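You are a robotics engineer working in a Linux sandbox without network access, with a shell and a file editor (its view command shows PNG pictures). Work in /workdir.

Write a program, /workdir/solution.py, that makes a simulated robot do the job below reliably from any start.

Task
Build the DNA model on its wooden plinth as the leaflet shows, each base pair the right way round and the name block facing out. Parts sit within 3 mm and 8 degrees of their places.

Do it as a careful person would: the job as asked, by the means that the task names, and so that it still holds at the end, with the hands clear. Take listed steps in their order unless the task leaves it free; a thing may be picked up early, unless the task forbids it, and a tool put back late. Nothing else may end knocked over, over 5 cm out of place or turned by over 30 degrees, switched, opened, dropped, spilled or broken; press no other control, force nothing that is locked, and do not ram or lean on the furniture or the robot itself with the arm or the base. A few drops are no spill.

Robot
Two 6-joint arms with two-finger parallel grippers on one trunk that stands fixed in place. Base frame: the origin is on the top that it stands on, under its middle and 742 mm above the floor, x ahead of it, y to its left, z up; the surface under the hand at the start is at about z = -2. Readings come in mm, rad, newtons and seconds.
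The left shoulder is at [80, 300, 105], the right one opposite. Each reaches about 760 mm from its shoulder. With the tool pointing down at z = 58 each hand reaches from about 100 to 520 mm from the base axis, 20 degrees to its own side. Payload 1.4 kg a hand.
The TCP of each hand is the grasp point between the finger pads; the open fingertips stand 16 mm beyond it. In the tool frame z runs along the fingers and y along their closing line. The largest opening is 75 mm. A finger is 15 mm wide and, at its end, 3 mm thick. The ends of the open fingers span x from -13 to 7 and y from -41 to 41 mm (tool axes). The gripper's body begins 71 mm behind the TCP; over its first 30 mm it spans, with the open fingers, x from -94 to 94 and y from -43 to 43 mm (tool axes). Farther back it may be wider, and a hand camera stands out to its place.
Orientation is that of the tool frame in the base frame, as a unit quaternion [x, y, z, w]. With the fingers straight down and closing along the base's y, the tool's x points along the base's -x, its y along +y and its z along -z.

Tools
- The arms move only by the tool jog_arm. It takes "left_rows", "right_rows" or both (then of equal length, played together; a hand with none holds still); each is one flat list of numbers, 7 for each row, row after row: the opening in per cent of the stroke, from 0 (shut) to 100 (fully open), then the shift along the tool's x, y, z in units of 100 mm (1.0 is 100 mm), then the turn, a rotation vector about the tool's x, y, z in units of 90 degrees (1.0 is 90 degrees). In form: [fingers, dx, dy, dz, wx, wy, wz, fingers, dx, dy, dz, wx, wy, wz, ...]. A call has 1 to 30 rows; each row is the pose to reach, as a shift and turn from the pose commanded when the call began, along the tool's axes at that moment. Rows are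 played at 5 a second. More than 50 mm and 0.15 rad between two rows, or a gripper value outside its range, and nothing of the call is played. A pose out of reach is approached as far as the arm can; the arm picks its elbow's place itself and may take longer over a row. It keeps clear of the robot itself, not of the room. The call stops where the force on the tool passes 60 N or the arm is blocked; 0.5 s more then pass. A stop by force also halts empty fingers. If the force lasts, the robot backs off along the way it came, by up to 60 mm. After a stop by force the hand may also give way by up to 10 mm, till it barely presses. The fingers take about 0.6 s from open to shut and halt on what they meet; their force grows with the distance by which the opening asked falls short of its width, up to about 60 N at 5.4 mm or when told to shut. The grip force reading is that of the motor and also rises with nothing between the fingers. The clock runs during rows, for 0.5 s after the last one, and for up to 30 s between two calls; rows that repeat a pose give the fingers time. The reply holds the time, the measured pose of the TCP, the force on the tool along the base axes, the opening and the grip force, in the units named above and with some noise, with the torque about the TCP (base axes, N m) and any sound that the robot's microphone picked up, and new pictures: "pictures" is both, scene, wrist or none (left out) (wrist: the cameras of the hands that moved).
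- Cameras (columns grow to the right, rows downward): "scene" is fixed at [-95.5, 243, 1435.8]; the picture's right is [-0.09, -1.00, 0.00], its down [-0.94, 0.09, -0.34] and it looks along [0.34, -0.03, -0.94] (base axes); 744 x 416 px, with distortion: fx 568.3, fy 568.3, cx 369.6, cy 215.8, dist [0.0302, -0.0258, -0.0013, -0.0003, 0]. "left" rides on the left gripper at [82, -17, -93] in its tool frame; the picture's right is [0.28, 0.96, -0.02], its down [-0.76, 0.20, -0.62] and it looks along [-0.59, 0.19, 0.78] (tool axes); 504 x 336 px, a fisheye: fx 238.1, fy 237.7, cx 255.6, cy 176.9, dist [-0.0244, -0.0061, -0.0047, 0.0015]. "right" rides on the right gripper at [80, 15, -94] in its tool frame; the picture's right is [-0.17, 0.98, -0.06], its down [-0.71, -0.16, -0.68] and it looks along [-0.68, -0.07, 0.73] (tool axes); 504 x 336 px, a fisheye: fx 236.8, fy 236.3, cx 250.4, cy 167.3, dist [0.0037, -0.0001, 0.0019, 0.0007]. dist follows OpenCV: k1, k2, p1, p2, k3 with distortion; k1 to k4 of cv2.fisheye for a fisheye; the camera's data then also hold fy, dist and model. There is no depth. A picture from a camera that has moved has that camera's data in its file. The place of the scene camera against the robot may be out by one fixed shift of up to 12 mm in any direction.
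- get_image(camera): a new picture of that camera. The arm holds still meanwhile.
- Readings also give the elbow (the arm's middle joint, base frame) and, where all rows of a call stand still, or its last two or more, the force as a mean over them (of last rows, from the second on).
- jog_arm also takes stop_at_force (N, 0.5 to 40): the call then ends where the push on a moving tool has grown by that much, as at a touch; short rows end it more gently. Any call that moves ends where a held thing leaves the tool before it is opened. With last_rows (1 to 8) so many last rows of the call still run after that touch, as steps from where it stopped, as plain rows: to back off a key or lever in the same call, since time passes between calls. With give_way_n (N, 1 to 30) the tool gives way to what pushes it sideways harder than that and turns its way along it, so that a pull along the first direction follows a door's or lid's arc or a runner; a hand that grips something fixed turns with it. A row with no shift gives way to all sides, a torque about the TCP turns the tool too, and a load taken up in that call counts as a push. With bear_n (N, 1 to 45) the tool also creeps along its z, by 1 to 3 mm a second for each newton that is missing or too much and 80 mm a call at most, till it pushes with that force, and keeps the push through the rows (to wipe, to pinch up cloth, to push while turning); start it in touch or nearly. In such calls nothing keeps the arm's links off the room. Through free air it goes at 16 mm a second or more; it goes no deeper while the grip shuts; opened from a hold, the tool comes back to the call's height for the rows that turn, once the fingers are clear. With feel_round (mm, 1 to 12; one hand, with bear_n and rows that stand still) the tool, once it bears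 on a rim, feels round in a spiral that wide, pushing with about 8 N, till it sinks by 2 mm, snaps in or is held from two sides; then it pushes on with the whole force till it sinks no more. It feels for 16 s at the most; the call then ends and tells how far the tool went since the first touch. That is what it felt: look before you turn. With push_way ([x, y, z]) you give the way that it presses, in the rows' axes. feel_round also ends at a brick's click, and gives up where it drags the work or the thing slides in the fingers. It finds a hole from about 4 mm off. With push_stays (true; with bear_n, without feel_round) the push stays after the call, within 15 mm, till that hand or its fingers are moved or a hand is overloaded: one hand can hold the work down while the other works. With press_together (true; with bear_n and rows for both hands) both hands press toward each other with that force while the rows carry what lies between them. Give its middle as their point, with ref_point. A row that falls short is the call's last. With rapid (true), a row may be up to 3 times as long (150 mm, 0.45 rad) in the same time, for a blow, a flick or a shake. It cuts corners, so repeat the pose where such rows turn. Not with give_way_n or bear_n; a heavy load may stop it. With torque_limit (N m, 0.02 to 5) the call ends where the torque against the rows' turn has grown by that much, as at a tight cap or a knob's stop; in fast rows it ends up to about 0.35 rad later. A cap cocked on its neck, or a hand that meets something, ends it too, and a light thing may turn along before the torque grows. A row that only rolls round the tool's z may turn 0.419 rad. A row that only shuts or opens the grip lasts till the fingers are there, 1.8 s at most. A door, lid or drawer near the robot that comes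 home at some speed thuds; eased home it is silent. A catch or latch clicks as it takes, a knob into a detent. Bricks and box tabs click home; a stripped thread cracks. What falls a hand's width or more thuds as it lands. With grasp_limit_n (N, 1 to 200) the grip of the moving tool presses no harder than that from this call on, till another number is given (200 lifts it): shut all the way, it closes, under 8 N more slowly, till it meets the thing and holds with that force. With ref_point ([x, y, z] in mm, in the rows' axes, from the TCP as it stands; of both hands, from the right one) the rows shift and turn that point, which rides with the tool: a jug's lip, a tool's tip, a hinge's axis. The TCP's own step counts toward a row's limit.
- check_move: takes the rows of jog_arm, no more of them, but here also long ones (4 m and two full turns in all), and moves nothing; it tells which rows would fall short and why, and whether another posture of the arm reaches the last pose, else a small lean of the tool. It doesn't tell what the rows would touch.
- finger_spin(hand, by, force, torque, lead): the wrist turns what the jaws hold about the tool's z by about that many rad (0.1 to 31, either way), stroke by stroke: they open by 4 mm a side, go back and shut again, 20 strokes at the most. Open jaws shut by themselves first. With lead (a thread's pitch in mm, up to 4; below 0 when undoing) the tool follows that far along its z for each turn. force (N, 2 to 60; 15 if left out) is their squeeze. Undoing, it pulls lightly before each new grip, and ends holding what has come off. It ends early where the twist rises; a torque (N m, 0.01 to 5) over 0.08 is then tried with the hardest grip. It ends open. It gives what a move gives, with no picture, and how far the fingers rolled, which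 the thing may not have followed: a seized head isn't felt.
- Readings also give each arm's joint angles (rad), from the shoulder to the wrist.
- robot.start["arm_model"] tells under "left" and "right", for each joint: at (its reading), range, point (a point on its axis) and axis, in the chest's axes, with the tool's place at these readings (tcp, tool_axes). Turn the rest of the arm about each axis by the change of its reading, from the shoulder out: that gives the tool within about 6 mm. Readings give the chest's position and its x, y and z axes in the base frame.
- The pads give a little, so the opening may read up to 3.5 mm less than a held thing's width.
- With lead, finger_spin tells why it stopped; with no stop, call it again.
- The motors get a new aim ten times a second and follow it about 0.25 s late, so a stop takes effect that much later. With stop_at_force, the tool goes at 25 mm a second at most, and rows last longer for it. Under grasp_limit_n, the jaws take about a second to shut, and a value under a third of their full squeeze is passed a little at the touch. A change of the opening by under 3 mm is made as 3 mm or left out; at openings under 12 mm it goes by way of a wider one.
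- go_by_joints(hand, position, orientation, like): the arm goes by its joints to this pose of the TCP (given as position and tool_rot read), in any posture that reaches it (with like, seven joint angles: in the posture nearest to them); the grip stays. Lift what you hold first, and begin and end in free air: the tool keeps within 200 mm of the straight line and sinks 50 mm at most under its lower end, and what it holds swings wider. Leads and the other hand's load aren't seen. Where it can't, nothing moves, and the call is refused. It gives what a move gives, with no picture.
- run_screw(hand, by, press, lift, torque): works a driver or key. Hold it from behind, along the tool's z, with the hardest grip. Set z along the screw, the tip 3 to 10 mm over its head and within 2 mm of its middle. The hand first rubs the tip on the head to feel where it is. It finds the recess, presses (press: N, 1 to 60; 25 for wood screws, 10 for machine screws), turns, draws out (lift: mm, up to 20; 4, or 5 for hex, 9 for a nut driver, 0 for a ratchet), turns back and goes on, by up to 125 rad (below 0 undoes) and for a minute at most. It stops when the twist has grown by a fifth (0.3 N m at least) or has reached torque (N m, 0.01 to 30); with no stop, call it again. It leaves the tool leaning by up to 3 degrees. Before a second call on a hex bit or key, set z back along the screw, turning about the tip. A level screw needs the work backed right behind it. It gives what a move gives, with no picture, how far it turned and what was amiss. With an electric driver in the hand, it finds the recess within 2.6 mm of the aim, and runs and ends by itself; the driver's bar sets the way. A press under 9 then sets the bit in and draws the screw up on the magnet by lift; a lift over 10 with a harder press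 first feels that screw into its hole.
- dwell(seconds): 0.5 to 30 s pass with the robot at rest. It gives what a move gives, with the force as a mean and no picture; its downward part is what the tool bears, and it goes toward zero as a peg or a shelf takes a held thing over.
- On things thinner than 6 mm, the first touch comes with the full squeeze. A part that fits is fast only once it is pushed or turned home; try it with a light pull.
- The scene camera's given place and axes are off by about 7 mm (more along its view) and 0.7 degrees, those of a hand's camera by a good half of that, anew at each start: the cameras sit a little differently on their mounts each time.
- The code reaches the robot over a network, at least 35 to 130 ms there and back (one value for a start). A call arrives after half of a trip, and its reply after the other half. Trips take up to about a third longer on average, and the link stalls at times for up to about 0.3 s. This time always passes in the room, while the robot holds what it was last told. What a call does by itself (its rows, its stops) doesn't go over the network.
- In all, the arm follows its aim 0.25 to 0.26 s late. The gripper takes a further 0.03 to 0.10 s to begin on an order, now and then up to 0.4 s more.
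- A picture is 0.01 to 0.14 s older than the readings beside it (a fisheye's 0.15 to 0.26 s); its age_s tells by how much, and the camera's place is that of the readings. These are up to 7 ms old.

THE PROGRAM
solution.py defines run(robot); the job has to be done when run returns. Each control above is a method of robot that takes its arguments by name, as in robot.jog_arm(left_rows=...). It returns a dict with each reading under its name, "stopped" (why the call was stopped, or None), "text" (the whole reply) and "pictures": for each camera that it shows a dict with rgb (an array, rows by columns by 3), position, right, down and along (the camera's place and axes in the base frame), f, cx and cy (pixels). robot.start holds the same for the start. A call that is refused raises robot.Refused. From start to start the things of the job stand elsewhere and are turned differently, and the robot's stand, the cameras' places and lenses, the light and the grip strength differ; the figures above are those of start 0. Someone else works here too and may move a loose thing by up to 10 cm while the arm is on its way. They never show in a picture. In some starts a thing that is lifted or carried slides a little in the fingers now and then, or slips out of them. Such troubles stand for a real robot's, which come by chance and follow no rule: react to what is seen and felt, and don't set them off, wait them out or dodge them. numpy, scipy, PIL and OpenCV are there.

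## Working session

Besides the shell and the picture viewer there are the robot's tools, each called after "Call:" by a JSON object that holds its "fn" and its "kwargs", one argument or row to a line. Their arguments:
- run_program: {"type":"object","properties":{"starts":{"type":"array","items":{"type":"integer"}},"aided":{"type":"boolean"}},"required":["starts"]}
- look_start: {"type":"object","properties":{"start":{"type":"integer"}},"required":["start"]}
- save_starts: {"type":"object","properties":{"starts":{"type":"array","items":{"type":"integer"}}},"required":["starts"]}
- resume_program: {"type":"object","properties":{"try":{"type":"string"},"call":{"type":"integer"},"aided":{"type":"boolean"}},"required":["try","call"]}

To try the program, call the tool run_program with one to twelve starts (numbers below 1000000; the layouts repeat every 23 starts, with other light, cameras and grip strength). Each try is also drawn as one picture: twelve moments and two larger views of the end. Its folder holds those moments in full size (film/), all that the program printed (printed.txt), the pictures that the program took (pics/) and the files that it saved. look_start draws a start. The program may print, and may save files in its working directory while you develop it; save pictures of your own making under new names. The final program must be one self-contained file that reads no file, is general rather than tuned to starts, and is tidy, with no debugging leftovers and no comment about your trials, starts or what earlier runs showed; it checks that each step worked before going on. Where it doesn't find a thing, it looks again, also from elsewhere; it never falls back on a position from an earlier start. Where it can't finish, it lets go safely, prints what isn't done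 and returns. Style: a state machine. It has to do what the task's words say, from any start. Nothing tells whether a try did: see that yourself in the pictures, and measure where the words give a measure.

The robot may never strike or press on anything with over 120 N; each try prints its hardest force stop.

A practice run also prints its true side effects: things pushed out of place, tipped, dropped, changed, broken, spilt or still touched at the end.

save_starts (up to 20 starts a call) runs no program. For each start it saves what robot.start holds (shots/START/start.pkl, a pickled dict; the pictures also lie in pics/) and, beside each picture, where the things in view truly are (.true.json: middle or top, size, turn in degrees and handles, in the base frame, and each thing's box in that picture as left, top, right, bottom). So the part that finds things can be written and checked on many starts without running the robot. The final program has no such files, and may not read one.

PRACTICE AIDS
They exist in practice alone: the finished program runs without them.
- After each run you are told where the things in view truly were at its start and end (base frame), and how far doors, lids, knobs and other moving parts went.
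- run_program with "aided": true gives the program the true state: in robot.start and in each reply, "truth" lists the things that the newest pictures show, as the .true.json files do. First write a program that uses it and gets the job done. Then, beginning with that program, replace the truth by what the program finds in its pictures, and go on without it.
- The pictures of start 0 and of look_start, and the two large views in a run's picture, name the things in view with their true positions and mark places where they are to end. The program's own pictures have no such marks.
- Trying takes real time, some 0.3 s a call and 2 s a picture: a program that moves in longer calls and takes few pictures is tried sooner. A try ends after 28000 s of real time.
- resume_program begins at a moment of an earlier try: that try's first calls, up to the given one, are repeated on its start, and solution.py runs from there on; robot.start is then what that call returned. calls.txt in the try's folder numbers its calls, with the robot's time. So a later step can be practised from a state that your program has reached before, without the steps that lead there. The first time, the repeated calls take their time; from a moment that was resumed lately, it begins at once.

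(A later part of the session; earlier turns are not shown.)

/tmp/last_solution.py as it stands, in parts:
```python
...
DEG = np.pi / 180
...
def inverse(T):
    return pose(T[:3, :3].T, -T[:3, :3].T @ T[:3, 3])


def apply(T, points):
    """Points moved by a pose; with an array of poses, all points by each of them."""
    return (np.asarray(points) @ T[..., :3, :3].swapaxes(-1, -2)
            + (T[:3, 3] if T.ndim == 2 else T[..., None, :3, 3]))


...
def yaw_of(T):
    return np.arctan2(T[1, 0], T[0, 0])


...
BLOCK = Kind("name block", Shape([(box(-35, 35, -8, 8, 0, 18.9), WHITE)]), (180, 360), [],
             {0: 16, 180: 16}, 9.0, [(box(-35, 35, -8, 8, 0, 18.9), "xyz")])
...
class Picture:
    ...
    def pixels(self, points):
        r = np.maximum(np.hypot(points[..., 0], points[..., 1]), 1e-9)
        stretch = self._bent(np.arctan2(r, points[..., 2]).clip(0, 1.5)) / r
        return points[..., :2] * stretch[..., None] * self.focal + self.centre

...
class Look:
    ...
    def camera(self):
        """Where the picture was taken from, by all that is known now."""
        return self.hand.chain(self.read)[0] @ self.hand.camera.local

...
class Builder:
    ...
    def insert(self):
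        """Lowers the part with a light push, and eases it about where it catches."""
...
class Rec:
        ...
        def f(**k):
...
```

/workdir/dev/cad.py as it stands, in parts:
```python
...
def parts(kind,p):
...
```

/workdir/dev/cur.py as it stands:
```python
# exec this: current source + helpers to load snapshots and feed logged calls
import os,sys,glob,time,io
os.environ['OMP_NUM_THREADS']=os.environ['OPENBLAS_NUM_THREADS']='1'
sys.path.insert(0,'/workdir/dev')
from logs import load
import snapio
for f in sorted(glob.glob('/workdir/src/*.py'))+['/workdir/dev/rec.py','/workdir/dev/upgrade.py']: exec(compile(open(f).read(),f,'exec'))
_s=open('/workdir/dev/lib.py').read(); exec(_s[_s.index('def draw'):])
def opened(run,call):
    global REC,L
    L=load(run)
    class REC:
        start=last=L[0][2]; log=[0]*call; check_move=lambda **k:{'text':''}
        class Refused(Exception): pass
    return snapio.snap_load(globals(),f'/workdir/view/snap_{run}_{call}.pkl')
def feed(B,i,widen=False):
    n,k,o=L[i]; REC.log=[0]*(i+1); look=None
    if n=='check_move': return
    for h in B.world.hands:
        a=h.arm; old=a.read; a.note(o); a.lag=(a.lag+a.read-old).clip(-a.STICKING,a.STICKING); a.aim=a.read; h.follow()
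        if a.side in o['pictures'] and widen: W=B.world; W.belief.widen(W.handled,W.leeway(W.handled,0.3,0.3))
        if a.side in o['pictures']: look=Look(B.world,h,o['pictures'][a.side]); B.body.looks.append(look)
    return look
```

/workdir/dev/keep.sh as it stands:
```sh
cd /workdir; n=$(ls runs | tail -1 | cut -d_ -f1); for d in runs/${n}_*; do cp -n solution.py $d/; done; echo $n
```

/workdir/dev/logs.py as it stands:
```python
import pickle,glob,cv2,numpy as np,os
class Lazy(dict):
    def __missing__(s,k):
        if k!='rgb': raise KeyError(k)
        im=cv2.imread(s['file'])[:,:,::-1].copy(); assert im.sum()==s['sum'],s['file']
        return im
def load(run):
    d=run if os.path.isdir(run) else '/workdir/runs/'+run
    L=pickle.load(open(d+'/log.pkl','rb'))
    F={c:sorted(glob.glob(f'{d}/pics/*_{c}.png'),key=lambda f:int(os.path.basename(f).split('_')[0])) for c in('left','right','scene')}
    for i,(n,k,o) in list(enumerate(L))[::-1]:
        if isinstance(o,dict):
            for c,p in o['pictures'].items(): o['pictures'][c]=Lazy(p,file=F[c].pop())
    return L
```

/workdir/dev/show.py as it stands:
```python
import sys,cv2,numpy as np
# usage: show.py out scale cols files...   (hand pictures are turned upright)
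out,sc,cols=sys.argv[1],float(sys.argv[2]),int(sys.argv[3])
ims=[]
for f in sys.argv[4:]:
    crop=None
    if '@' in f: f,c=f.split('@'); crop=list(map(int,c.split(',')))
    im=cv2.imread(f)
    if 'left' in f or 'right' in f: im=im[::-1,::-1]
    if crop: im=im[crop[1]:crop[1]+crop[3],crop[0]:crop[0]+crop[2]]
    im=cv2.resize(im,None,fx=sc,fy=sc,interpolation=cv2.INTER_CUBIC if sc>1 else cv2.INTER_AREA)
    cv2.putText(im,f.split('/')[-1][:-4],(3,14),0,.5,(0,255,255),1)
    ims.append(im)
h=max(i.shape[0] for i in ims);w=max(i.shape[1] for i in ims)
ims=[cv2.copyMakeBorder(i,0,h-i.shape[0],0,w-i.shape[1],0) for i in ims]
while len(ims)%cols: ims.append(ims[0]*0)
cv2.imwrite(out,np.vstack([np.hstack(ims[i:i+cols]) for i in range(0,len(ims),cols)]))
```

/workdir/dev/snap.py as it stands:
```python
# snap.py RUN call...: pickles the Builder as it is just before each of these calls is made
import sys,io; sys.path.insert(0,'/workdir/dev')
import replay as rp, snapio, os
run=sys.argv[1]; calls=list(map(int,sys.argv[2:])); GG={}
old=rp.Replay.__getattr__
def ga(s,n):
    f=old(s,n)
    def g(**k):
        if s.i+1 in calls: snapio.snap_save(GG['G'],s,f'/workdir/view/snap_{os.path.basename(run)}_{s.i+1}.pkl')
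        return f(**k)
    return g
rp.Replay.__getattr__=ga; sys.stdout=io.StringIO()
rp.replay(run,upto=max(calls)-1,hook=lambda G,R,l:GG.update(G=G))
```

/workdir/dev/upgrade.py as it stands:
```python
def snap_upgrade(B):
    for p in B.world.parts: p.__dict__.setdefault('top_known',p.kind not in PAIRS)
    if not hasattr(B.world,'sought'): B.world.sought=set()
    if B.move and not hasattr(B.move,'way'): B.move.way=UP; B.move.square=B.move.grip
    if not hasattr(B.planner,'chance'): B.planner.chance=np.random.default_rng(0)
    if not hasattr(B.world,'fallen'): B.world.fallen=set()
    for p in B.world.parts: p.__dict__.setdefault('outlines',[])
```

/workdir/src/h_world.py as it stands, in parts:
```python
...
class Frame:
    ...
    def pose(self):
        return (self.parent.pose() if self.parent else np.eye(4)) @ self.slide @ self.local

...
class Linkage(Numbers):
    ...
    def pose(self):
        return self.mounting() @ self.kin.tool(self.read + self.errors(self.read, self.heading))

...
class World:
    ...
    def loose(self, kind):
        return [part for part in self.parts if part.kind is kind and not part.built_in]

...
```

Call:
{"fn": "run_program", "kwargs": {
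  "starts": [314,322,323,324,325,326,327,328,329,330,331,332],
  "aided": true
}}

```text
start 314: the program ran to its end; ended at 887 s after 414 calls; force stops 0; side effects: none; picture: runs/052_start314/film.png
truly, at the start (base frame, mm): model plinth middle [244.0, 171.0, 16.0], turned -86.0 degrees; name block middle [386.0, -198.0, 0.0], turned 15.0 degrees; backbone rung middle [96.0, 444.0, 3.0], turned 3.0 degrees; green and red base pair middle [233.0, 23.0, -6.0], turned -169.0 degrees; backbone rung middle [279.0, 381.0, 3.0], turned -23.0 degrees; green and red base pair middle [248.0, -158.0, -6.0], turned 27.0 degrees; backbone rung middle [402.0, 666.0, 3.0], turned -122.0 degrees; yellow and blue base pair middle [366.0, -124.0, -6.0], turned -175.0 degrees; backbone rung middle [183.0, 588.0, 3.0], turned 119.0 degrees; yellow and blue base pair middle [381.0, 34.0, -6.0], turned -16.0 degrees; backbone rung middle [389.0, 145.0, 3.0], turned -61.0 degrees; yellow and blue base pair middle [332.0, 3.0, -6.0], turned 175.0 degrees; backbone rung middle [411.0, 337.0, 3.0], turned -114.0 degrees; green and red base pair middle [148.0, -46.0, -6.0], turned -3.0 degrees; backbone rung middle [516.0, 434.0, 3.0], turned 17.0 degrees; green and red base pair middle [376.0, -37.0, -6.0], turned 10.0 degrees
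truly, at the end (base frame, mm): model plinth middle [244.0, 171.0, 16.0], turned -86.0 degrees; name block middle [193.0, 167.0, 20.0], turned -86.0 degrees; backbone rung middle [245.0, 172.0, 154.0], turned 111.0 degrees; green and red base pair middle [245.0, 171.0, 48.0], turned -106.0 degrees; backbone rung middle [245.0, 171.0, 65.0], turned -69.0 degrees; green and red base pair middle [245.0, 172.0, 156.0], turned 111.0 degrees; backbone rung middle [245.0, 172.0, 172.0], turned 148.0 degrees; yellow and blue base pair middle [245.0, 171.0, 102.0], turned 3.0 degrees; backbone rung middle [245.0, 172.0, 119.0], turned 39.0 degrees; yellow and blue base pair middle [245.0, 172.0, 84.0], turned -33.0 degrees; backbone rung middle [245.0, 171.0, 47.0], turned -106.0 degrees; yellow and blue base pair middle [245.0, 172.0, 120.0], turned -141.0 degrees; backbone rung middle [245.0, 171.0, 83.0], turned 147.0 degrees; green and red base pair middle [245.0, 172.0, 138.0], turned -105.0 degrees; backbone rung middle [245.0, 172.0, 136.0], turned -105.0 degrees; green and red base pair middle [245.0, 172.0, 174.0], turned 148.0 degrees
24 moves 0 setbacks; Not done: cap is not in.

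start 322: the program ran to its end; ended at 795 s after 368 calls; force stops 0; side effects: none; picture: runs/052_start322/film.png
truly, at the start (base frame, mm): model plinth middle [342.0, 211.0, 24.0], turned -99.0 degrees; name block middle [467.0, -135.0, 8.0], turned -24.0 degrees; backbone rung middle [166.0, 218.0, 11.0], turned -75.0 degrees; green and red base pair middle [170.0, -49.0, 2.0], turned 29.0 degrees; backbone rung middle [352.0, 415.0, 11.0], turned 11.0 degrees; green and red base pair middle [417.0, 96.0, 2.0], turned -2.0 degrees; backbone rung middle [277.0, 540.0, 11.0], turned 3.0 degrees; yellow and blue base pair middle [228.0, 83.0, 2.0], turned -29.0 degrees; backbone rung middle [173.0, 642.0, 11.0], turned -102.0 degrees; yellow and blue base pair middle [441.0, 5.0, 2.0], turned -162.0 degrees; backbone rung middle [489.0, 265.0, 11.0], turned 77.0 degrees; yellow and blue base pair middle [365.0, -98.0, 2.0], turned -179.0 degrees; backbone rung middle [488.0, 456.0, 11.0], turned 22.0 degrees; green and red base pair middle [215.0, 29.0, 2.0], turned -3.0 degrees; backbone rung middle [426.0, 663.0, 11.0], turned 69.0 degrees; green and red base pair middle [425.0, -50.0, 2.0], turned 2.0 degrees
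truly, at the end (base frame, mm): model plinth middle [342.0, 211.0, 24.0], turned -99.0 degrees; name block middle [290.0, 219.0, 29.0], turned -99.0 degrees; backbone rung middle [342.0, 211.0, 56.0], turned -119.0 degrees; green and red base pair middle [342.0, 211.0, 76.0], turned 97.0 degrees; backbone rung middle [342.0, 210.0, 93.0], turned -47.0 degrees; green and red base pair middle [342.0, 211.0, 57.0], turned -119.0 degrees; backbone rung middle [342.0, 210.0, 111.0], turned -11.0 degrees; yellow and blue base pair middle [342.0, 210.0, 94.0], turned -47.0 degrees; backbone rung middle [342.0, 211.0, 148.0], turned -119.0 degrees; yellow and blue base pair middle [342.0, 211.0, 131.0], turned -155.0 degrees; backbone rung middle [342.0, 210.0, 74.0], turned 97.0 degrees; yellow and blue base pair middle [342.0, 210.0, 204.0], turned -11.0 degrees; backbone rung middle [342.0, 210.0, 129.0], turned 25.0 degrees; green and red base pair middle [342.0, 211.0, 149.0], turned -119.0 degrees; backbone rung middle [342.0, 211.0, 166.0], turned -83.0 degrees; green and red base pair middle [342.0, 210.0, 186.0], turned 133.0 degrees
23 moves 0 setbacks; The model is built.

start 323: the program ran to its end; ended at 891 s after 410 calls; force stops 0; side effects: none; picture: runs/052_start323/film.png
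truly, at the start (base frame, mm): model plinth middle [246.0, 223.0, 28.0], turned -95.0 degrees; name block middle [363.0, -167.0, 10.0], turned 28.0 degrees; backbone rung middle [268.0, 335.0, 14.0], turned -18.0 degrees; green and red base pair middle [202.0, -33.0, 4.0], turned -11.0 degrees; backbone rung middle [226.0, 469.0, 14.0], turned 20.0 degrees; green and red base pair middle [239.0, -118.0, 4.0], turned -8.0 degrees; backbone rung middle [284.0, 550.0, 14.0], turned -17.0 degrees; yellow and blue base pair middle [194.0, 13.0, 4.0], turned -5.0 degrees; backbone rung middle [296.0, 704.0, 14.0], turned 178.0 degrees; yellow and blue base pair middle [359.0, 44.0, 4.0], turned 3.0 degrees; backbone rung middle [419.0, 191.0, 14.0], turned -100.0 degrees; yellow and blue base pair middle [181.0, 74.0, 4.0], turned 167.0 degrees; backbone rung middle [532.0, 606.0, 14.0], turned -155.0 degrees; green and red base pair middle [396.0, -82.0, 4.0], turned -4.0 degrees; backbone rung middle [467.0, 504.0, 14.0], turned 160.0 degrees; green and red base pair middle [406.0, 85.0, 4.0], turned -29.0 degrees
truly, at the end (base frame, mm): model plinth middle [246.0, 223.0, 28.0], turned -95.0 degrees; name block middle [189.0, 228.0, 33.0], turned -95.0 degrees; backbone rung middle [246.0, 224.0, 63.0], turned -115.0 degrees; green and red base pair middle [246.0, 224.0, 164.0], turned -115.0 degrees; backbone rung middle [246.0, 223.0, 103.0], turned -43.0 degrees; green and red base pair middle [246.0, 224.0, 204.0], turned 137.0 degrees; backbone rung middle [246.0, 224.0, 123.0], turned -7.0 degrees; yellow and blue base pair middle [246.0, 223.0, 104.0], turned -43.0 degrees; backbone rung middle [246.0, 224.0, 163.0], turned 65.0 degrees; yellow and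 blue base pair middle [246.0, 223.0, 124.0], turned -7.0 degrees; backbone rung middle [246.0, 223.0, 83.0], turned -79.0 degrees; yellow and blue base pair middle [246.0, 224.0, 144.0], turned -151.0 degrees; backbone rung middle [247.0, 224.0, 203.0], turned 137.0 degrees; green and red base pair middle [246.0, 224.0, 184.0], turned 101.0 degrees; backbone rung middle [246.0, 224.0, 143.0], turned 29.0 degrees; green and red base pair middle [246.0, 223.0, 64.0], turned -115.0 degrees
26 moves 1 setbacks; The model is built.

start 324: the program ran to its end; ended at 827 s after 377 calls; force stops 0; side effects: none; picture: runs/052_start324/film.png
truly, at the start (base frame, mm): model plinth middle [298.0, -190.0, 19.0], turned -49.0 degrees; name block middle [578.0, -510.0, 3.0], turned 12.0 degrees; backbone rung middle [345.0, -34.0, 6.0], turned 23.0 degrees; green and red base pair middle [186.0, -452.0, -3.0], turned -25.0 degrees; backbone rung middle [329.0, 70.0, 6.0], turned -6.0 degrees; green and red base pair middle [331.0, -444.0, -3.0], turned 177.0 degrees; backbone rung middle [253.0, 162.0, 6.0], turned -1.0 degrees; yellow and blue base pair middle [451.0, -491.0, -3.0], turned 0.0 degrees; backbone rung middle [263.0, 328.0, 6.0], turned -67.0 degrees; yellow and blue base pair middle [487.0, -289.0, -3.0], turned -15.0 degrees; backbone rung middle [534.0, -210.0, 6.0], turned -94.0 degrees; yellow and blue base pair middle [331.0, -378.0, -3.0], turned -173.0 degrees; backbone rung middle [455.0, -46.0, 6.0], turned -92.0 degrees; green and red base pair middle [439.0, -413.0, -3.0], turned 10.0 degrees; backbone rung middle [587.0, 99.0, 6.0], turned -30.0 degrees; green and red base pair middle [483.0, -363.0, -3.0], turned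 -12.0 degrees
truly, at the end (base frame, mm): model plinth middle [298.0, -190.0, 19.0], turned -49.0 degrees; name block middle [260.0, -224.0, 23.0], turned -49.0 degrees; backbone rung middle [298.0, -190.0, 50.0], turned -69.0 degrees; green and red base pair middle [298.0, -190.0, 142.0], turned -69.0 degrees; backbone rung middle [298.0, -190.0, 68.0], turned -33.0 degrees; green and red base pair middle [298.0, -190.0, 70.0], turned 147.0 degrees; backbone rung middle [298.0, -190.0, 140.0], turned -69.0 degrees; yellow and blue base pair middle [298.0, -191.0, 196.0], turned 39.0 degrees; backbone rung middle [298.0, -190.0, 194.0], turned -141.0 degrees; yellow and blue base pair middle [298.0, -190.0, 88.0], turned 3.0 degrees; backbone rung middle [298.0, -190.0, 104.0], turned -141.0 degrees; yellow and blue base pair middle [298.0, -190.0, 124.0], turned -106.0 degrees; backbone rung middle [298.0, -190.0, 86.0], turned 3.0 degrees; green and red base pair middle [298.0, -191.0, 160.0], turned 146.0 degrees; backbone rung middle [298.0, -190.0, 158.0], turned -34.0 degrees; green and red base pair middle [298.0, -191.0, 178.0], turned -178.0 degrees
23 moves 2 setbacks; The model is built.

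start 325: the program ran to its end; ended at 847 s after 390 calls; force stops 0; side effects: none; picture: runs/052_start325/film.png
truly, at the start (base frame, mm): model plinth middle [358.0, -193.0, 17.0], turned -90.0 degrees; backbone rung middle [156.0, -76.0, 4.0], turned 74.0 degrees; green and red base pair middle [238.0, -350.0, -4.0], turned -165.0 degrees; backbone rung middle [424.0, 299.0, 4.0], turned -150.0 degrees; green and red base pair middle [449.0, -500.0, -4.0], turned -166.0 degrees; backbone rung middle [217.0, 68.0, 4.0], turned 180.0 degrees; yellow and blue base pair middle [295.0, -580.0, -4.0], turned -153.0 degrees; backbone rung middle [158.0, 192.0, 4.0], turned 62.0 degrees; yellow and blue base pair middle [460.0, -342.0, -4.0], turned 34.0 degrees; backbone rung middle [485.0, -216.0, 4.0], turned -70.0 degrees; yellow and blue base pair middle [472.0, -427.0, -4.0], turned -159.0 degrees; backbone rung middle [435.0, -44.0, 4.0], turned 67.0 degrees; green and red base pair middle [253.0, -401.0, -4.0], turned -3.0 degrees; backbone rung middle [563.0, 111.0, 4.0], turned 7.0 degrees; green and red base pair middle [373.0, -381.0, -4.0], turned -7.0 degrees; backbone rung middle [500.0, 180.0, 4.0], turned 14.0 degrees
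truly, at the end (base frame, mm): model plinth middle [358.0, -193.0, 17.0], turned -90.0 degrees; name block middle [307.0, -193.0, 21.0], turned -90.0 degrees; backbone rung middle [358.0, -193.0, 84.0], turned -37.0 degrees; green and red base pair middle [359.0, -193.0, 49.0], turned -110.0 degrees; backbone rung middle [358.0, -193.0, 192.0], turned -1.0 degrees; green and red base pair middle [359.0, -193.0, 175.0], turned 143.0 degrees; backbone rung middle [358.0, -193.0, 102.0], turned 178.0 degrees; yellow and blue base pair middle [358.0, -193.0, 193.0], turned -1.0 degrees; backbone rung middle [358.0, -193.0, 138.0], turned 71.0 degrees; yellow and blue base pair middle [358.0, -193.0, 85.0], turned -37.0 degrees; backbone rung middle [359.0, -193.0, 48.0], turned -110.0 degrees; yellow and blue base pair middle [358.0, -193.0, 121.0], turned -145.0 degrees; backbone rung middle [359.0, -193.0, 66.0], turned 106.0 degrees; green and red base pair middle [358.0, -193.0, 157.0], turned 107.0 degrees; backbone rung middle [359.0, -193.0, 156.0], turned -73.0 degrees; green and red base pair middle [359.0, -193.0, 67.0], turned 106.0 degrees
24 moves 1 setbacks; The model is built.

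start 326: the program ran to its end; ended at 867 s after 385 calls; force stops 0; side effects: none; picture: runs/052_start326/film.png
truly, at the start (base frame, mm): model plinth middle [335.0, -136.0, 17.0], turned 91.0 degrees; name block middle [468.0, -459.0, 1.0], turned 0.0 degrees; backbone rung middle [247.0, 38.0, 4.0], turned 24.0 degrees; green and red base pair middle [459.0, -209.0, -4.0], turned -23.0 degrees; backbone rung middle [486.0, -117.0, 4.0], turned 101.0 degrees; green and red base pair middle [434.0, -333.0, -4.0], turned -160.0 degrees; backbone rung middle [325.0, 207.0, 4.0], turned 19.0 degrees; yellow and blue base pair middle [318.0, -460.0, -4.0], turned -180.0 degrees; backbone rung middle [258.0, 312.0, 4.0], turned -100.0 degrees; yellow and blue base pair middle [272.0, -294.0, -4.0], turned 5.0 degrees; backbone rung middle [139.0, 90.0, 4.0], turned 175.0 degrees; yellow and blue base pair middle [394.0, -293.0, -4.0], turned 12.0 degrees; backbone rung middle [551.0, 102.0, 4.0], turned -175.0 degrees; green and red base pair middle [226.0, -251.0, -4.0], turned -180.0 degrees; backbone rung middle [520.0, 191.0, 4.0], turned -177.0 degrees; green and red base pair middle [320.0, -400.0, -4.0], turned 173.0 degrees
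truly, at the end (base frame, mm): model plinth middle [335.0, -136.0, 17.0], turned 91.0 degrees; name block middle [386.0, -135.0, 21.0], turned 92.0 degrees; backbone rung middle [335.0, -137.0, 48.0], turned 71.0 degrees; green and red base pair middle [335.0, -137.0, 49.0], turned 71.0 degrees; backbone rung middle [335.0, -137.0, 101.0], turned 179.0 degrees; green and red base pair middle [336.0, -137.0, 155.0], turned -73.0 degrees; backbone rung middle [336.0, -137.0, 118.0], turned 35.0 degrees; yellow and blue base pair middle [335.0, -137.0, 102.0], turned 179.0 degrees; backbone rung middle [336.0, -137.0, 171.0], turned 143.0 degrees; yellow and blue base pair middle [336.0, -137.0, 120.0], turned 35.0 degrees; backbone rung middle [335.0, -137.0, 65.0], turned 107.0 degrees; yellow and blue base pair middle [335.0, -137.0, 84.0], turned 143.0 degrees; backbone rung middle [336.0, -137.0, 136.0], turned 71.0 degrees; green and red base pair middle [335.0, -137.0, 67.0], turned -73.0 degrees; backbone rung middle [336.0, -137.0, 154.0], turned 107.0 degrees; green and red base pair middle [336.0, -137.0, 173.0], turned -37.0 degrees
24 moves 1 setbacks; The model is built.

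start 327: the program ran to its end; ended at 128 s after 49 calls; force stops 0; side effects: none; picture: runs/052_start327/film.png
truly, at the start (base frame, mm): model plinth middle [222.0, -231.0, 19.0], turned -94.0 degrees; name block middle [320.0, -634.0, 3.0], turned -146.0 degrees; backbone rung middle [333.0, -90.0, 6.0], turned 179.0 degrees; green and red base pair middle [218.0, -478.0, -2.0], turned 4.0 degrees; backbone rung middle [133.0, 183.0, 6.0], turned 61.0 degrees; green and red base pair middle [399.0, -439.0, -2.0], turned 175.0 degrees; backbone rung middle [224.0, 80.0, 6.0], turned 0.0 degrees; yellow and blue base pair middle [204.0, -339.0, -2.0], turned -21.0 degrees; backbone rung middle [54.0, -166.0, 6.0], turned -5.0 degrees; yellow and blue base pair middle [374.0, -494.0, -2.0], turned -45.0 degrees; backbone rung middle [424.0, -230.0, 6.0], turned 154.0 degrees; yellow and blue base pair middle [325.0, -344.0, -2.0], turned 159.0 degrees; backbone rung middle [507.0, -46.0, 6.0], turned -24.0 degrees; green and red base pair middle [433.0, -326.0, -2.0], turned 4.0 degrees; backbone rung middle [497.0, 115.0, 6.0], turned -23.0 degrees; green and red base pair middle [342.0, -396.0, -2.0], turned -7.0 degrees
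truly, at the end (base frame, mm): model plinth middle [222.0, -231.0, 19.0], turned -94.0 degrees; name block middle [320.0, -634.0, 3.0], turned -146.0 degrees; backbone rung middle [333.0, -90.0, 6.0], turned 179.0 degrees; green and red base pair middle [218.0, -478.0, -2.0], turned 4.0 degrees; green and red base pair middle [399.0, -439.0, -2.0], turned 175.0 degrees; backbone rung middle [224.0, 80.0, 6.0], turned 0.0 degrees; yellow and blue base pair middle [204.0, -339.0, -2.0], turned -21.0 degrees; backbone rung middle [54.0, -166.0, 6.0], turned -5.0 degrees; yellow and blue base pair middle [374.0, -494.0, -2.0], turned -45.0 degrees; backbone rung middle [424.0, -230.0, 6.0], turned 154.0 degrees; yellow and blue base pair middle [325.0, -344.0, -2.0], turned 159.0 degrees; green and red base pair middle [433.0, -326.0, -2.0], turned 4.0 degrees; green and red base pair middle [342.0, -396.0, -2.0], turned -7.0 degrees; green and red base pair middle [216.0, -542.0, -2.0], turned 179.0 degrees; backbone rung middle [99.0, -641.0, 6.0], turned -43.0 degrees; yellow and blue base pair middle [127.0, -419.0, -2.0], turned -17.0 degrees
0 moves 1 setbacks; Not done: name block is not in; rung 1 is not in; base pair 1 is not i

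start 328: the program ran to its end; ended at 824 s after 383 calls; force stops 0; side effects: none; picture: runs/052_start328/film.png
truly, at the start (base frame, mm): model plinth middle [294.0, 204.0, 24.0], turned -96.0 degrees; name block middle [433.0, -141.0, 7.0], turned -2.0 degrees; backbone rung middle [260.0, 353.0, 10.0], turned -4.0 degrees; green and red base pair middle [383.0, -96.0, 1.0], turned 175.0 degrees; backbone rung middle [410.0, 398.0, 10.0], turned -74.0 degrees; green and red base pair middle [479.0, 79.0, 1.0], turned 5.0 degrees; backbone rung middle [217.0, 424.0, 10.0], turned -1.0 degrees; yellow and blue base pair middle [422.0, -38.0, 1.0], turned 1.0 degrees; backbone rung middle [357.0, 521.0, 10.0], turned -160.0 degrees; yellow and blue base pair middle [214.0, -97.0, 1.0], turned -2.0 degrees; backbone rung middle [424.0, 206.0, 10.0], turned -72.0 degrees; yellow and blue base pair middle [199.0, -45.0, 1.0], turned -2.0 degrees; backbone rung middle [532.0, 369.0, 10.0], turned 176.0 degrees; green and red base pair middle [281.0, 73.0, 1.0], turned -4.0 degrees; backbone rung middle [249.0, 668.0, 10.0], turned -48.0 degrees; green and red base pair middle [408.0, 29.0, 1.0], turned 9.0 degrees
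truly, at the end (base frame, mm): model plinth middle [294.0, 204.0, 24.0], turned -96.0 degrees; name block middle [240.0, 210.0, 28.0], turned -95.0 degrees; backbone rung middle [293.0, 204.0, 76.0], turned -80.0 degrees; green and red base pair middle [292.0, 205.0, 172.0], turned 100.0 degrees; backbone rung middle [293.0, 205.0, 113.0], turned 172.0 degrees; green and red base pair middle [292.0, 205.0, 191.0], turned 136.0 degrees; backbone rung middle [293.0, 205.0, 94.0], turned -44.0 degrees; yellow and blue base pair middle [292.0, 205.0, 134.0], turned -152.0 degrees; backbone rung middle [292.0, 205.0, 132.0], turned -152.0 degrees; yellow and blue base pair middle [292.0, 205.0, 115.0], turned -8.0 degrees; backbone rung middle [293.0, 204.0, 57.0], turned -116.0 degrees; yellow and blue base pair middle [293.0, 204.0, 96.0], turned -44.0 degrees; backbone rung middle [292.0, 205.0, 170.0], turned 100.0 degrees; green and red base pair middle [293.0, 205.0, 58.0], turned -116.0 degrees; backbone rung middle [292.0, 205.0, 151.0], turned -116.0 degrees; green and red base pair middle [292.0, 205.0, 153.0], turned -116.0 degrees
24 moves 0 setbacks; The model is built.

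start 329: the program ran to its end; ended at 770 s after 364 calls; force stops 0; side effects: none; picture: runs/052_start329/film.png
truly, at the start (base frame, mm): model plinth middle [311.0, -210.0, 19.0], turned -98.0 degrees; name block middle [444.0, -595.0, 2.0], turned 12.0 degrees; backbone rung middle [265.0, -65.0, 5.0], turned 17.0 degrees; green and red base pair middle [232.0, -492.0, -4.0], turned 8.0 degrees; backbone rung middle [393.0, 21.0, 5.0], turned 94.0 degrees; green and red base pair middle [410.0, -429.0, -4.0], turned 168.0 degrees; backbone rung middle [252.0, 102.0, 5.0], turned 5.0 degrees; yellow and blue base pair middle [256.0, -439.0, -4.0], turned -9.0 degrees; backbone rung middle [161.0, 216.0, 5.0], turned 177.0 degrees; yellow and blue base pair middle [423.0, -340.0, -4.0], turned -19.0 degrees; backbone rung middle [455.0, -235.0, 5.0], turned 118.0 degrees; yellow and blue base pair middle [213.0, -388.0, -4.0], turned 172.0 degrees; backbone rung middle [546.0, 12.0, 5.0], turned -118.0 degrees; green and red base pair middle [414.0, -535.0, -4.0], turned -30.0 degrees; backbone rung middle [347.0, 291.0, 5.0], turned -179.0 degrees; green and red base pair middle [411.0, -381.0, -4.0], turned -17.0 degrees
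truly, at the end (base frame, mm): model plinth middle [311.0, -210.0, 19.0], turned -98.0 degrees; name block middle [258.0, -203.0, 23.0], turned -98.0 degrees; backbone rung middle [311.0, -211.0, 52.0], turned 62.0 degrees; green and red base pair middle [310.0, -211.0, 167.0], turned 98.0 degrees; backbone rung middle [311.0, -211.0, 109.0], turned -10.0 degrees; green and red base pair middle [310.0, -211.0, 148.0], turned -118.0 degrees; backbone rung middle [311.0, -211.0, 90.0], turned -46.0 degrees; yellow and blue base pair middle [310.0, -210.0, 110.0], turned -10.0 degrees; backbone rung middle [310.0, -211.0, 147.0], turned 62.0 degrees; yellow and blue base pair middle [311.0, -210.0, 91.0], turned -46.0 degrees; backbone rung middle [311.0, -211.0, 71.0], turned 98.0 degrees; yellow and blue base pair middle [310.0, -211.0, 129.0], turned -154.0 degrees; backbone rung middle [310.0, -211.0, 185.0], turned 134.0 degrees; green and red base pair middle [310.0, -211.0, 186.0], turned 134.0 degrees; backbone rung middle [310.0, -211.0, 204.0], turned 170.0 degrees; green and red base pair middle [311.0, -211.0, 72.0], turned 98.0 degrees
23 moves 0 setbacks; The model is built.

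start 330: the program ran to its end; ended at 859 s after 377 calls; force stops 0; side effects: none; picture: runs/052_start330/film.png
truly, at the start (base frame, mm): model plinth middle [306.0, 185.0, 19.0], turned 153.0 degrees; name block middle [281.0, -181.0, 3.0], turned -24.0 degrees; backbone rung middle [305.0, 586.0, 6.0], turned 7.0 degrees; green and red base pair middle [300.0, 35.0, -2.0], turned 157.0 degrees; backbone rung middle [237.0, 328.0, 6.0], turned -21.0 degrees; green and red base pair middle [112.0, -62.0, -2.0], turned 160.0 degrees; backbone rung middle [287.0, 445.0, 6.0], turned -7.0 degrees; yellow and blue base pair middle [220.0, 109.0, -2.0], turned -19.0 degrees; backbone rung middle [329.0, 695.0, 6.0], turned 62.0 degrees; yellow and blue base pair middle [448.0, -98.0, -2.0], turned -10.0 degrees; backbone rung middle [452.0, 349.0, 6.0], turned -27.0 degrees; yellow and blue base pair middle [222.0, -67.0, -2.0], turned 6.0 degrees; backbone rung middle [468.0, 407.0, 6.0], turned 166.0 degrees; green and red base pair middle [424.0, 108.0, -2.0], turned -6.0 degrees; backbone rung middle [608.0, 418.0, 6.0], turned 0.0 degrees; green and red base pair middle [406.0, 29.0, -2.0], turned -8.0 degrees
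truly, at the end (base frame, mm): model plinth middle [306.0, 185.0, 19.0], turned 153.0 degrees; name block middle [330.0, 231.0, 24.0], turned 153.0 degrees; backbone rung middle [307.0, 186.0, 122.0], turned -84.0 degrees; green and red base pair middle [306.0, 185.0, 52.0], turned 132.0 degrees; backbone rung middle [306.0, 185.0, 50.0], turned -47.0 degrees; green and red base pair middle [306.0, 186.0, 178.0], turned 24.0 degrees; backbone rung middle [306.0, 185.0, 86.0], turned -156.0 degrees; yellow and blue base pair middle [306.0, 187.0, 196.0], turned -120.0 degrees; backbone rung middle [306.0, 186.0, 140.0], turned -48.0 degrees; yellow and blue base pair middle [307.0, 186.0, 124.0], turned 96.0 degrees; backbone rung middle [306.0, 185.0, 68.0], turned -12.0 degrees; yellow and blue base pair middle [306.0, 185.0, 88.0], turned -156.0 degrees; backbone rung middle [306.0, 186.0, 104.0], turned 60.0 degrees; green and red base pair middle [307.0, 186.0, 160.0], turned -12.0 degrees; backbone rung middle [306.0, 186.0, 158.0], turned -12.0 degrees; green and red base pair middle [306.0, 185.0, 70.0], turned -12.0 degrees
24 moves 0 setbacks; The model is built.

start 331: the program ran to its end; ended at 898 s after 407 calls; force stops 0; side effects: none; picture: runs/052_start331/film.png
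truly, at the start (base frame, mm): model plinth middle [340.0, 187.0, 21.0], turned -105.0 degrees; name block middle [375.0, -141.0, 3.0], turned -15.0 degrees; backbone rung middle [190.0, 325.0, 6.0], turned 84.0 degrees; green and red base pair middle [228.0, -78.0, -3.0], turned 2.0 degrees; backbone rung middle [335.0, 420.0, 6.0], turned -47.0 degrees; green and red base pair middle [161.0, 37.0, -3.0], turned -30.0 degrees; backbone rung middle [273.0, 541.0, 6.0], turned -11.0 degrees; yellow and blue base pair middle [243.0, -31.0, -3.0], turned 167.0 degrees; backbone rung middle [414.0, 684.0, 6.0], turned 144.0 degrees; yellow and blue base pair middle [410.0, -42.0, -3.0], turned 179.0 degrees; backbone rung middle [489.0, 308.0, 6.0], turned -27.0 degrees; yellow and blue base pair middle [318.0, 79.0, -3.0], turned 174.0 degrees; backbone rung middle [523.0, 418.0, 6.0], turned -2.0 degrees; green and red base pair middle [375.0, -94.0, -3.0], turned -4.0 degrees; backbone rung middle [465.0, 503.0, 6.0], turned -6.0 degrees; green and red base pair middle [383.0, 11.0, -3.0], turned -2.0 degrees
truly, at the end (base frame, mm): model plinth middle [340.0, 187.0, 21.0], turned -105.0 degrees; name block middle [284.0, 202.0, 26.0], turned -105.0 degrees; backbone rung middle [339.0, 187.0, 95.0], turned -53.0 degrees; green and red base pair middle [339.0, 187.0, 177.0], turned 90.0 degrees; backbone rung middle [339.0, 187.0, 56.0], turned -125.0 degrees; green and red base pair middle [339.0, 186.0, 157.0], turned -126.0 degrees; backbone rung middle [339.0, 187.0, 115.0], turned -17.0 degrees; yellow and blue base pair middle [339.0, 187.0, 117.0], turned -17.0 degrees; backbone rung middle [339.0, 187.0, 195.0], turned 127.0 degrees; yellow and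 blue base pair middle [339.0, 186.0, 137.0], turned -162.0 degrees; backbone rung middle [339.0, 187.0, 75.0], turned -89.0 degrees; yellow and blue base pair middle [339.0, 187.0, 217.0], turned -18.0 degrees; backbone rung middle [339.0, 187.0, 155.0], turned 54.0 degrees; green and red base pair middle [339.0, 187.0, 197.0], turned 127.0 degrees; backbone rung middle [339.0, 186.0, 135.0], turned 18.0 degrees; green and red base pair middle [339.0, 187.0, 77.0], turned 91.0 degrees
25 moves 0 setbacks; The model is built.

start 332: the program ran to its end; ended at 785 s after 365 calls; force stops 0; side effects: none; picture: runs/052_start332/film.png
truly, at the start (base frame, mm): model plinth middle [372.0, -162.0, 20.0], turned -73.0 degrees; name block middle [535.0, -498.0, 3.0], turned -57.0 degrees; backbone rung middle [168.0, -82.0, 6.0], turned -174.0 degrees; green and red base pair middle [217.0, -393.0, -2.0], turned 13.0 degrees; backbone rung middle [343.0, 10.0, 6.0], turned 2.0 degrees; green and red base pair middle [448.0, -266.0, -2.0], turned -175.0 degrees; backbone rung middle [406.0, 317.0, 6.0], turned 15.0 degrees; yellow and blue base pair middle [214.0, -284.0, -2.0], turned 26.0 degrees; backbone rung middle [143.0, 118.0, 6.0], turned 96.0 degrees; yellow and blue base pair middle [487.0, -396.0, -2.0], turned 15.0 degrees; backbone rung middle [518.0, -134.0, 6.0], turned -107.0 degrees; yellow and blue base pair middle [320.0, -331.0, -2.0], turned -153.0 degrees; backbone rung middle [341.0, 146.0, 6.0], turned -160.0 degrees; green and red base pair middle [425.0, -326.0, -2.0], turned -180.0 degrees; backbone rung middle [556.0, 31.0, 6.0], turned 9.0 degrees; green and red base pair middle [245.0, -457.0, -2.0], turned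 -159.0 degrees
truly, at the end (base frame, mm): model plinth middle [372.0, -162.0, 20.0], turned -73.0 degrees; name block middle [321.0, -178.0, 24.0], turned -73.0 degrees; backbone rung middle [372.0, -162.0, 71.0], turned 123.0 degrees; green and red base pair middle [372.0, -162.0, 165.0], turned 123.0 degrees; backbone rung middle [372.0, -162.0, 52.0], turned -93.0 degrees; green and red base pair middle [372.0, -162.0, 54.0], turned -92.0 degrees; backbone rung middle [372.0, -162.0, 201.0], turned 15.0 degrees; yellow and blue base pair middle [372.0, -162.0, 203.0], turned 15.0 degrees; backbone rung middle [372.0, -162.0, 89.0], turned -21.0 degrees; yellow and blue base pair middle [372.0, -162.0, 109.0], turned 15.0 degrees; backbone rung middle [372.0, -162.0, 108.0], turned -165.0 degrees; yellow and blue base pair middle [372.0, -162.0, 128.0], turned -129.0 degrees; backbone rung middle [372.0, -162.0, 127.0], turned -129.0 degrees; green and red base pair middle [372.0, -162.0, 72.0], turned 123.0 degrees; backbone rung middle [372.0, -162.0, 164.0], turned -57.0 degrees; green and red base pair middle [372.0, -162.0, 184.0], turned 159.0 degrees
23 moves 1 setbacks; The model is built.
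```

```bash
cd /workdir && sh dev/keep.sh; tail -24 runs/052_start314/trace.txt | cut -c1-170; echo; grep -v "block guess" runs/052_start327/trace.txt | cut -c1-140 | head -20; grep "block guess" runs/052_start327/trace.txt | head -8
```

```text
052
  [364] direct cost 1.48 ideal 0.33 
[364] t=774 MOVE left cap [218. -18.  -9.] -> cap w 28.1 lean -20
  [368] approach [ 1.48 -1.04 36.51] F [-0.5 -0.1  0.5] q 1.00/68 -!
  [369] approach [-0.84 -1.45 -0.3 ] F [1.  0.6 0.2] q 1.00/74 -!
  [374] align [0.47 0.09 4.79] [-0.14 -0.12 -0.  ] F [-0.2 -0.1  0.6] q 0.82/44 0.92/140
  [376] insert -3.00 [-0.64  0.87  2.63] [0.74 1.22 0.05] F [0.6 1.  5.2] q 0.79/43 0.93/134
  [378] insert -3.00 [-0.99  1.19  2.72] [ 1.14  1.35 -0.04] F [0.3 0.6 4.7] q 0.72/43 0.91/134
  [380] insert -3.00 [-1.03  1.33  2.64] [ 1.09  1.03 -0.06] F [-0.7  0.3  4.2] q 0.78/41 0.93/133
  [382] released [-0.9   0.58  0.83] [-0.08 -0.25  0.55] [0.39 1.09] F [-0.2 -0.8 -0.7] q 0.75/67 0.93/130
  [382] thumb 31 -16.32 
  [387] thumb on [-0.41  0.86 -1.43] [-0.1  0.3  4.2] 
  [389] insert 4.52 F [-1.3  0.6 -1.1] q 0.74/69 0.91/98
  [392] thumb on [-1.59  0.5  -0.93] [ 0.3 -0.6  4.1] 
  [394] insert 4.41 F [ 0.5 -0.4 -0.7] q 0.73/60 0.91/100
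  [397] thumb on [ 0.18  1.08 -0.56] [ 0.8 -1.2  4.1] 
STOPPED 398 stopped in row 15 (left hand): the arm was blocked (hand on something outside); the commanded pose is now the measured one
  [400] insert 4.22 F [ 1.1  0.3 -1.6] q 0.78/63 0.92/89
  [403] thumb on [-0.11  1.79 -0.17] [0.2 0.  3.7] 
STOPPED 404 stopped in row 13 (left hand): the arm was blocked (hand on something outside); the commanded pose is now the measured one
  [406] insert 4.12 F [-0.9 -0.3 -0.9] q 0.78/69 0.93/96
  [409] thumb on [-1.54  0.56 -0.53] [0.3 0.5 3.7] 
STOPPED 410 stopped in row 14 (left hand): the arm was blocked (hand on something outside); the commanded pose is now the measured one
  [412] insert 4.10 F [ 0.3  0.  -0.9] q 0.75/67 0.91/83
Not done: cap is not in.

  [7] leaflet [ 494.95 -319.33   -0.1     0.98] 0.66 
  [9] leaflet [ 495.54 -320.43   -0.09    0.98] 0.70 
  [9] title [0 3 2 2 1 3 0 0 1] [0.89 0.85 0.94 0.93 0.94 0.95 0.92 0.9  0.95] [0.68 0.63 0.09 0.08 0.12 0.77 0.65 0.68 0.11] 
The leaflet's strand is ATGGCTAAC.
  [11] LOSE name block [ 320. -636.   -6.] 0 
Setback: the name block is not where it was
  [11] SEARCH ['name block'] 
  [13] SEARCH ['name block'] 
  [15] LOSE A-T pair [ 434. -326.   -5.] 7 
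  [15] ADD A-T pair [ 433. -327.   -5.] 0.00 
  [15] SEARCH ['name block'] 
  [17] SEARCH ['name block'] 
  [19] SEARCH ['name block'] 
  [21] SEARCH ['name block'] 
  [23] SEARCH ['name block'] 
  [25] SEARCH ['name block'] 
  [27] SEARCH ['name block'] 
  [29] SEARCH ['name block'] 
  [33] SEARCH ['name block'] 
  [37] SEARCH ['name block'] 
  [7] block guess [ 310.5  -619.     -5.77] 0.00 -0.89 
  [7] block guess [ 319.5  -635.5    -5.77] 0.00 6.38 
  [7] block guess [ 70.5  168.5   -5.77] 0.00 -0.67 
  [7] block guess [ 94.5  194.    -5.77] 0.00 -1.92 
  [13] block guess [ 313.5  -617.5    -5.55] 0.00 -1.41 
  [13] block guess [ 144.   -793.     -5.55] 0.00 -0.35 
  [13] block guess [ 129.   -770.5    -5.55] 0.00 -1.51 
  [13] block guess [ 186.   -799.     -5.55] 0.00 1.63 
```

```bash
cd /workdir; cat src/j_leaflet.py | sed -n '/def block_guesses/,$p'; python - <<'E'
import sys; sys.path.insert(0,'dev')
from logs import load
L=load('052_start327'); print([p['file'] for p in L[11][2]['pictures'].values()])
L=load('052_start314'); print([p['file'] for i in (385,389,412,414) if 'pictures' in L[i][2] for p in L[i][2]['pictures'].values()])
E
grep -n "slot\|MOVE.*cap" runs/052_start314/trace.txt
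```

```text
def block_guesses(world, looks, count, height=0.0):
    """The places where edges like those of the name block's top show best, and how well.

    With a height over the table, only places on or against the plinth count.
    """
    cell, size, level = 1.5, world.size, world.floor + height
    corner = np.array([0, -850, level + BLOCK.shape.high[2] * size])
    cells = corner + cell * np.indices((480, 1130, 1))[..., 0].transpose(1, 2, 0)
    edges, views = np.zeros(cells.shape[:2], complex), np.full(cells.shape[:2], 0.7)
    for look in looks:
        middle = (look.camera()[:2, 3] - corner[:2]) / cell
        near = tuple(slice(max(int(m - 340), 0), int(m + 340)) for m in middle)
        seen, rgb = look.sample(cells[near], (TABLE, WOOD) if height else (TABLE,))
        shade = np.log(cv2.GaussianBlur(rgb.mean(2), (0, 0), 0.7).clip(0.05))
        slope = cv2.Sobel(shade, -1, 0, 1) / 8 + 1j * cv2.Sobel(shade, -1, 1, 0) / 8
        pale = cv2.erode((1 - colourfulness(rgb)) * (shade > -1.4), np.ones((5, 5), np.uint8))
        edges[near] += seen * (1.0 if height else pale) * slope ** 2 / (np.abs(slope) ** 2 + 0.05 ** 2)
        views[near] += seen
    edges /= views
    half = BLOCK.shape.high[:2] * size
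    offsets = cell * (np.indices((65, 65)).transpose(1, 2, 0) - 32)
    best, best_yaw = np.zeros(views.shape), np.zeros(views.shape)
    for yaw in np.arange(0, 180, 4) * DEG:
        outside, score = np.abs(offsets @ about(2, yaw)[:2, :2]) - half, 1.0
        along = (edges * np.exp(-2j * yaw)).real.astype(np.float32)
        for axis, evidence in enumerate((along, -along)):
            line = np.exp(-(outside[..., axis] / 1.5) ** 2)
            edge = line * (outside[..., 1 - axis] < -1)
            blank = line * (np.abs(outside[..., 1 - axis] - 9) < 4) + 0.1 * (outside.max(2) < -4.5)
            shown = cv2.filter2D(evidence.clip(0), -1, edge / edge.sum() - blank / blank.sum())
            score = score * np.sqrt(shown.clip(0))
        best, best_yaw = np.maximum(best, score), np.where(score > best, yaw, best_yaw)
    best *= (np.linalg.norm(cells - world.plinth.pose()[:3, 3], axis=2) < 130 if height
             else world.is_open(cells[..., :2].reshape(-1, 2)).reshape(best.shape))
    for _ in range(count):
        peak = np.unravel_index(best.argmax(), best.shape)
        yield shift(*cells[peak][:2], level) @ turn(z=best_yaw[peak]), best[peak]
        best[np.linalg.norm(cells - cells[peak], axis=2) < 14] = 0.0


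def fallen_block_guesses(world, look):
    """The same for a block that may lie on any side, and on or against the plinth."""
    _, half_width, block_height = BLOCK.shape.high * world.size
    for height in (0.0, PLINTH_TOP / 2, PLINTH_TOP):
        for guess, score in block_guesses(world, [look], 3 if height else 6, height):
            for T in (guess, guess @ shift(0, block_height / 2, half_width) @ turn(x=np.pi / 2)):
                yield look.camera() @ look.fit_freely(BLOCK, T).pose, min(score, 0.15)


def find_block(world, looks, guesses):
    """The guess at the name block's pose that the pictures bear out best, or None."""
    found, best = None, 0.035
    loose = np.diag(spread((1.5, 1.5, 0.5), (0.2, 0.2, 2)) ** 2)
    for guess, score in guesses:
        if BOARD.distance(apply(inverse(world.leaflet[0]), guess[None, :3, 3]) / world.leaflet[1]) < 20:
            continue
        fits = [Fit(look.picture, [(BLOCK.shape, inverse(look.camera()) @ guess, world.size), *look.seen_scene],
                    0, look.camera()[2, :3], loose) for look in looks]
        score *= sum((fit.quality - 0.4) * fit.count for fit in fits) / (30 + sum(fit.count for fit in fits))
        DEBUG("block guess", guess[:3, 3], tilt_of(guess) / DEG, 100 * score)
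        if score > best:
            found, best = guess, score
    return found


# The strokes of the name on the block, in half millimetres.
NAME = ([(8, 1), (8, 18), (16, 18), (21, 13), (21, 6), (16, 1), (8, 1)], [(27, 18), (27, 1), (39, 18), (39, 1)],
        [(45, 18), (53, 1), (61, 18)], [(48, 12), (58, 12)])


def lettering(look, block):
    """The broad side (-1 or 1) that the block turns to the camera, and how the name stands on it.

    That is 1 for upright, -1 for upside down, 0 for a blank side and None where the picture leaves a doubt.
    """
    def strokes(shade, blur):
        shade = cv2.GaussianBlur(shade.astype(np.float32), (0, 0), blur)
        return shade - cv2.blur(shade, (13, 1))

    eye = apply(inverse(block.pose()), look.hand.camera.pose()[:3, 3])
    side = np.sign(eye[1])
    x, z = np.meshgrid(-side * np.arange(-30, 30, 0.5), np.arange(18.5, 0, -0.5))
    pixels, shown = look.shown(block, np.c_[x.ravel(), np.full(x.size, side * BLOCK.shape.high[1]), z.ravel()])
    face = strokes(np.log(look.picture.sample(pixels.reshape(*x.shape, 2)).mean(2).clip(0.02)), 1.2)
    name = strokes(cv2.polylines(np.ones((20, 70)), [np.array(line) for line in NAME], False, 0, 2), 1.9)
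    matches = {way: (cv2.matchTemplate(face[::way, ::way][:30], name, cv2.TM_CCOEFF_NORMED).clip(0)
                     * cv2.matchTemplate(face[::way, ::way][:30], name, cv2.TM_CCOEFF)).max() / (name ** 2).sum()
               for way in (1, -1)}
    way, match = max(matches.items(), key=lambda item: item[1])
    plain_to_see = shown.mean() > 0.8 and abs(eye[1]) * 190 ** 2 > 0.25 * np.linalg.norm(eye) ** 3
    DEBUG("lettering", side, float(matches[1]), float(matches[-1]), shown.mean(), eye)
    return side, way if match > 0.15 else 0 if match < 0.05 and plain_to_see else None


def slot_in(look, cap):
    """The turn of the slot in the cap's underside, and how well a dark slot matches the picture."""
    T, size = inverse(look.hand.camera.pose()) @ cap.pose(), look.world.size
    grid = np.mgrid[-26:26.1:0.5, -26:26.1:0.5, 0:1][..., 0].transpose(1, 2, 0)
    shade = look.picture.sample(look.picture.pixels(apply(T, grid * size))).mean(2)
    shade = cv2.GaussianBlur(shade.astype(float), (0, 0), 1.2)
    face = grid[26:-26, 26:-26]
    disc = (np.linalg.norm(face, axis=2) < 12.5) / (np.linalg.norm(face, axis=2) < 12.5).sum()
    variance = cv2.filter2D(shade ** 2, -1, disc) - cv2.filter2D(shade, -1, disc) ** 2
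    matches = {}
    for yaw in np.arange(-90, 90, 2) * DEG:
        outside = ((np.abs(face @ about(2, yaw))[..., :2] - (8.3, 5.4)).max(2) / 0.8).clip(-1, 1)
        pattern = outside - (outside * disc).sum()
        match = cv2.filter2D(shade, -1, pattern * disc) / np.sqrt((pattern ** 2 * disc).sum() * (variance + 1e-5))
        matches[yaw] = match[26:-26, 26:-26].max()
    return max(matches.items(), key=lambda item: item[1])


['/workdir/runs/052_start327/pics/015_right.png']
['/workdir/runs/052_start314/pics/438_left.png', '/workdir/runs/052_start314/pics/442_left.png', '/workdir/runs/052_start314/pics/466_left.png']
212:[343] t=726 MOVE right cap [ 410. -294.  -10.] -> [220. -20.] w 28.1 lean 0
215:  [355] slot -8.00 0.98 
217:[364] t=774 MOVE left cap [218. -18.  -9.] -> cap w 28.1 lean -20
```

```bash
cd /workdir && python dev/snap.py runs/052_start327 11 && cat > /tmp/t5.py <<'E'
exec(open('/workdir/dev/cur.py').read())
B=BUILDER=opened('052_start327',11); blk=B.world.loose(BLOCK)[0]; print(blk.pose()[:3,3],yaw_of(blk.pose())/DEG)
look=feed(B,11,True); f=look.misfits.get(blk) or look.fits.get(blk); print(f.quality,f.count,(look.camera()@f.pose)[:3,3],look.camera()[:3,3],[ (b.kind.name,round(x.quality,2),x.count) for b,x in look.fits.items()])
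B.world.parts.append(blk) if blk not in B.world.parts else 0
im=cv2.imread('runs/052_start327/pics/015_right.png'); im=cv2.resize(im,None,fx=2,fy=2)
for p in look.picture.pixels(apply(inverse(look.camera())@blk.pose(),BLOCK.shape.corners*B.world.size)): cv2.circle(im,tuple((2*p).astype(int).tolist()),2,(0,0,255),-1)
cv2.imwrite('view/a.png',im)
E
python /tmp/t5.py; python dev/show.py view/b.png 1.3 2 runs/052_start314/pics/{438,466}_left.png; grep "block guess" runs/052_start327/trace.txt | awk '$NF>2.5' | head -20
```

```text
[ 319.5  -635.5    -5.77] 40.0
  [11] LOSE name block [ 320. -636.   -6.] 0 
0.1063829787234043 141 [ 313.32 -625.34   -5.7 ] [ 236.57 -462.74   91.69] [('A-T pair', np.float64(1.0), 85), ('G-C pair', np.float64(0.95), 231), ('A-T pair', np.float64(0.85), 172), ('A-T pair', np.float64(1.0), 26)]
  [7] block guess [ 319.5  -635.5    -5.77] 0.00 6.38 
```

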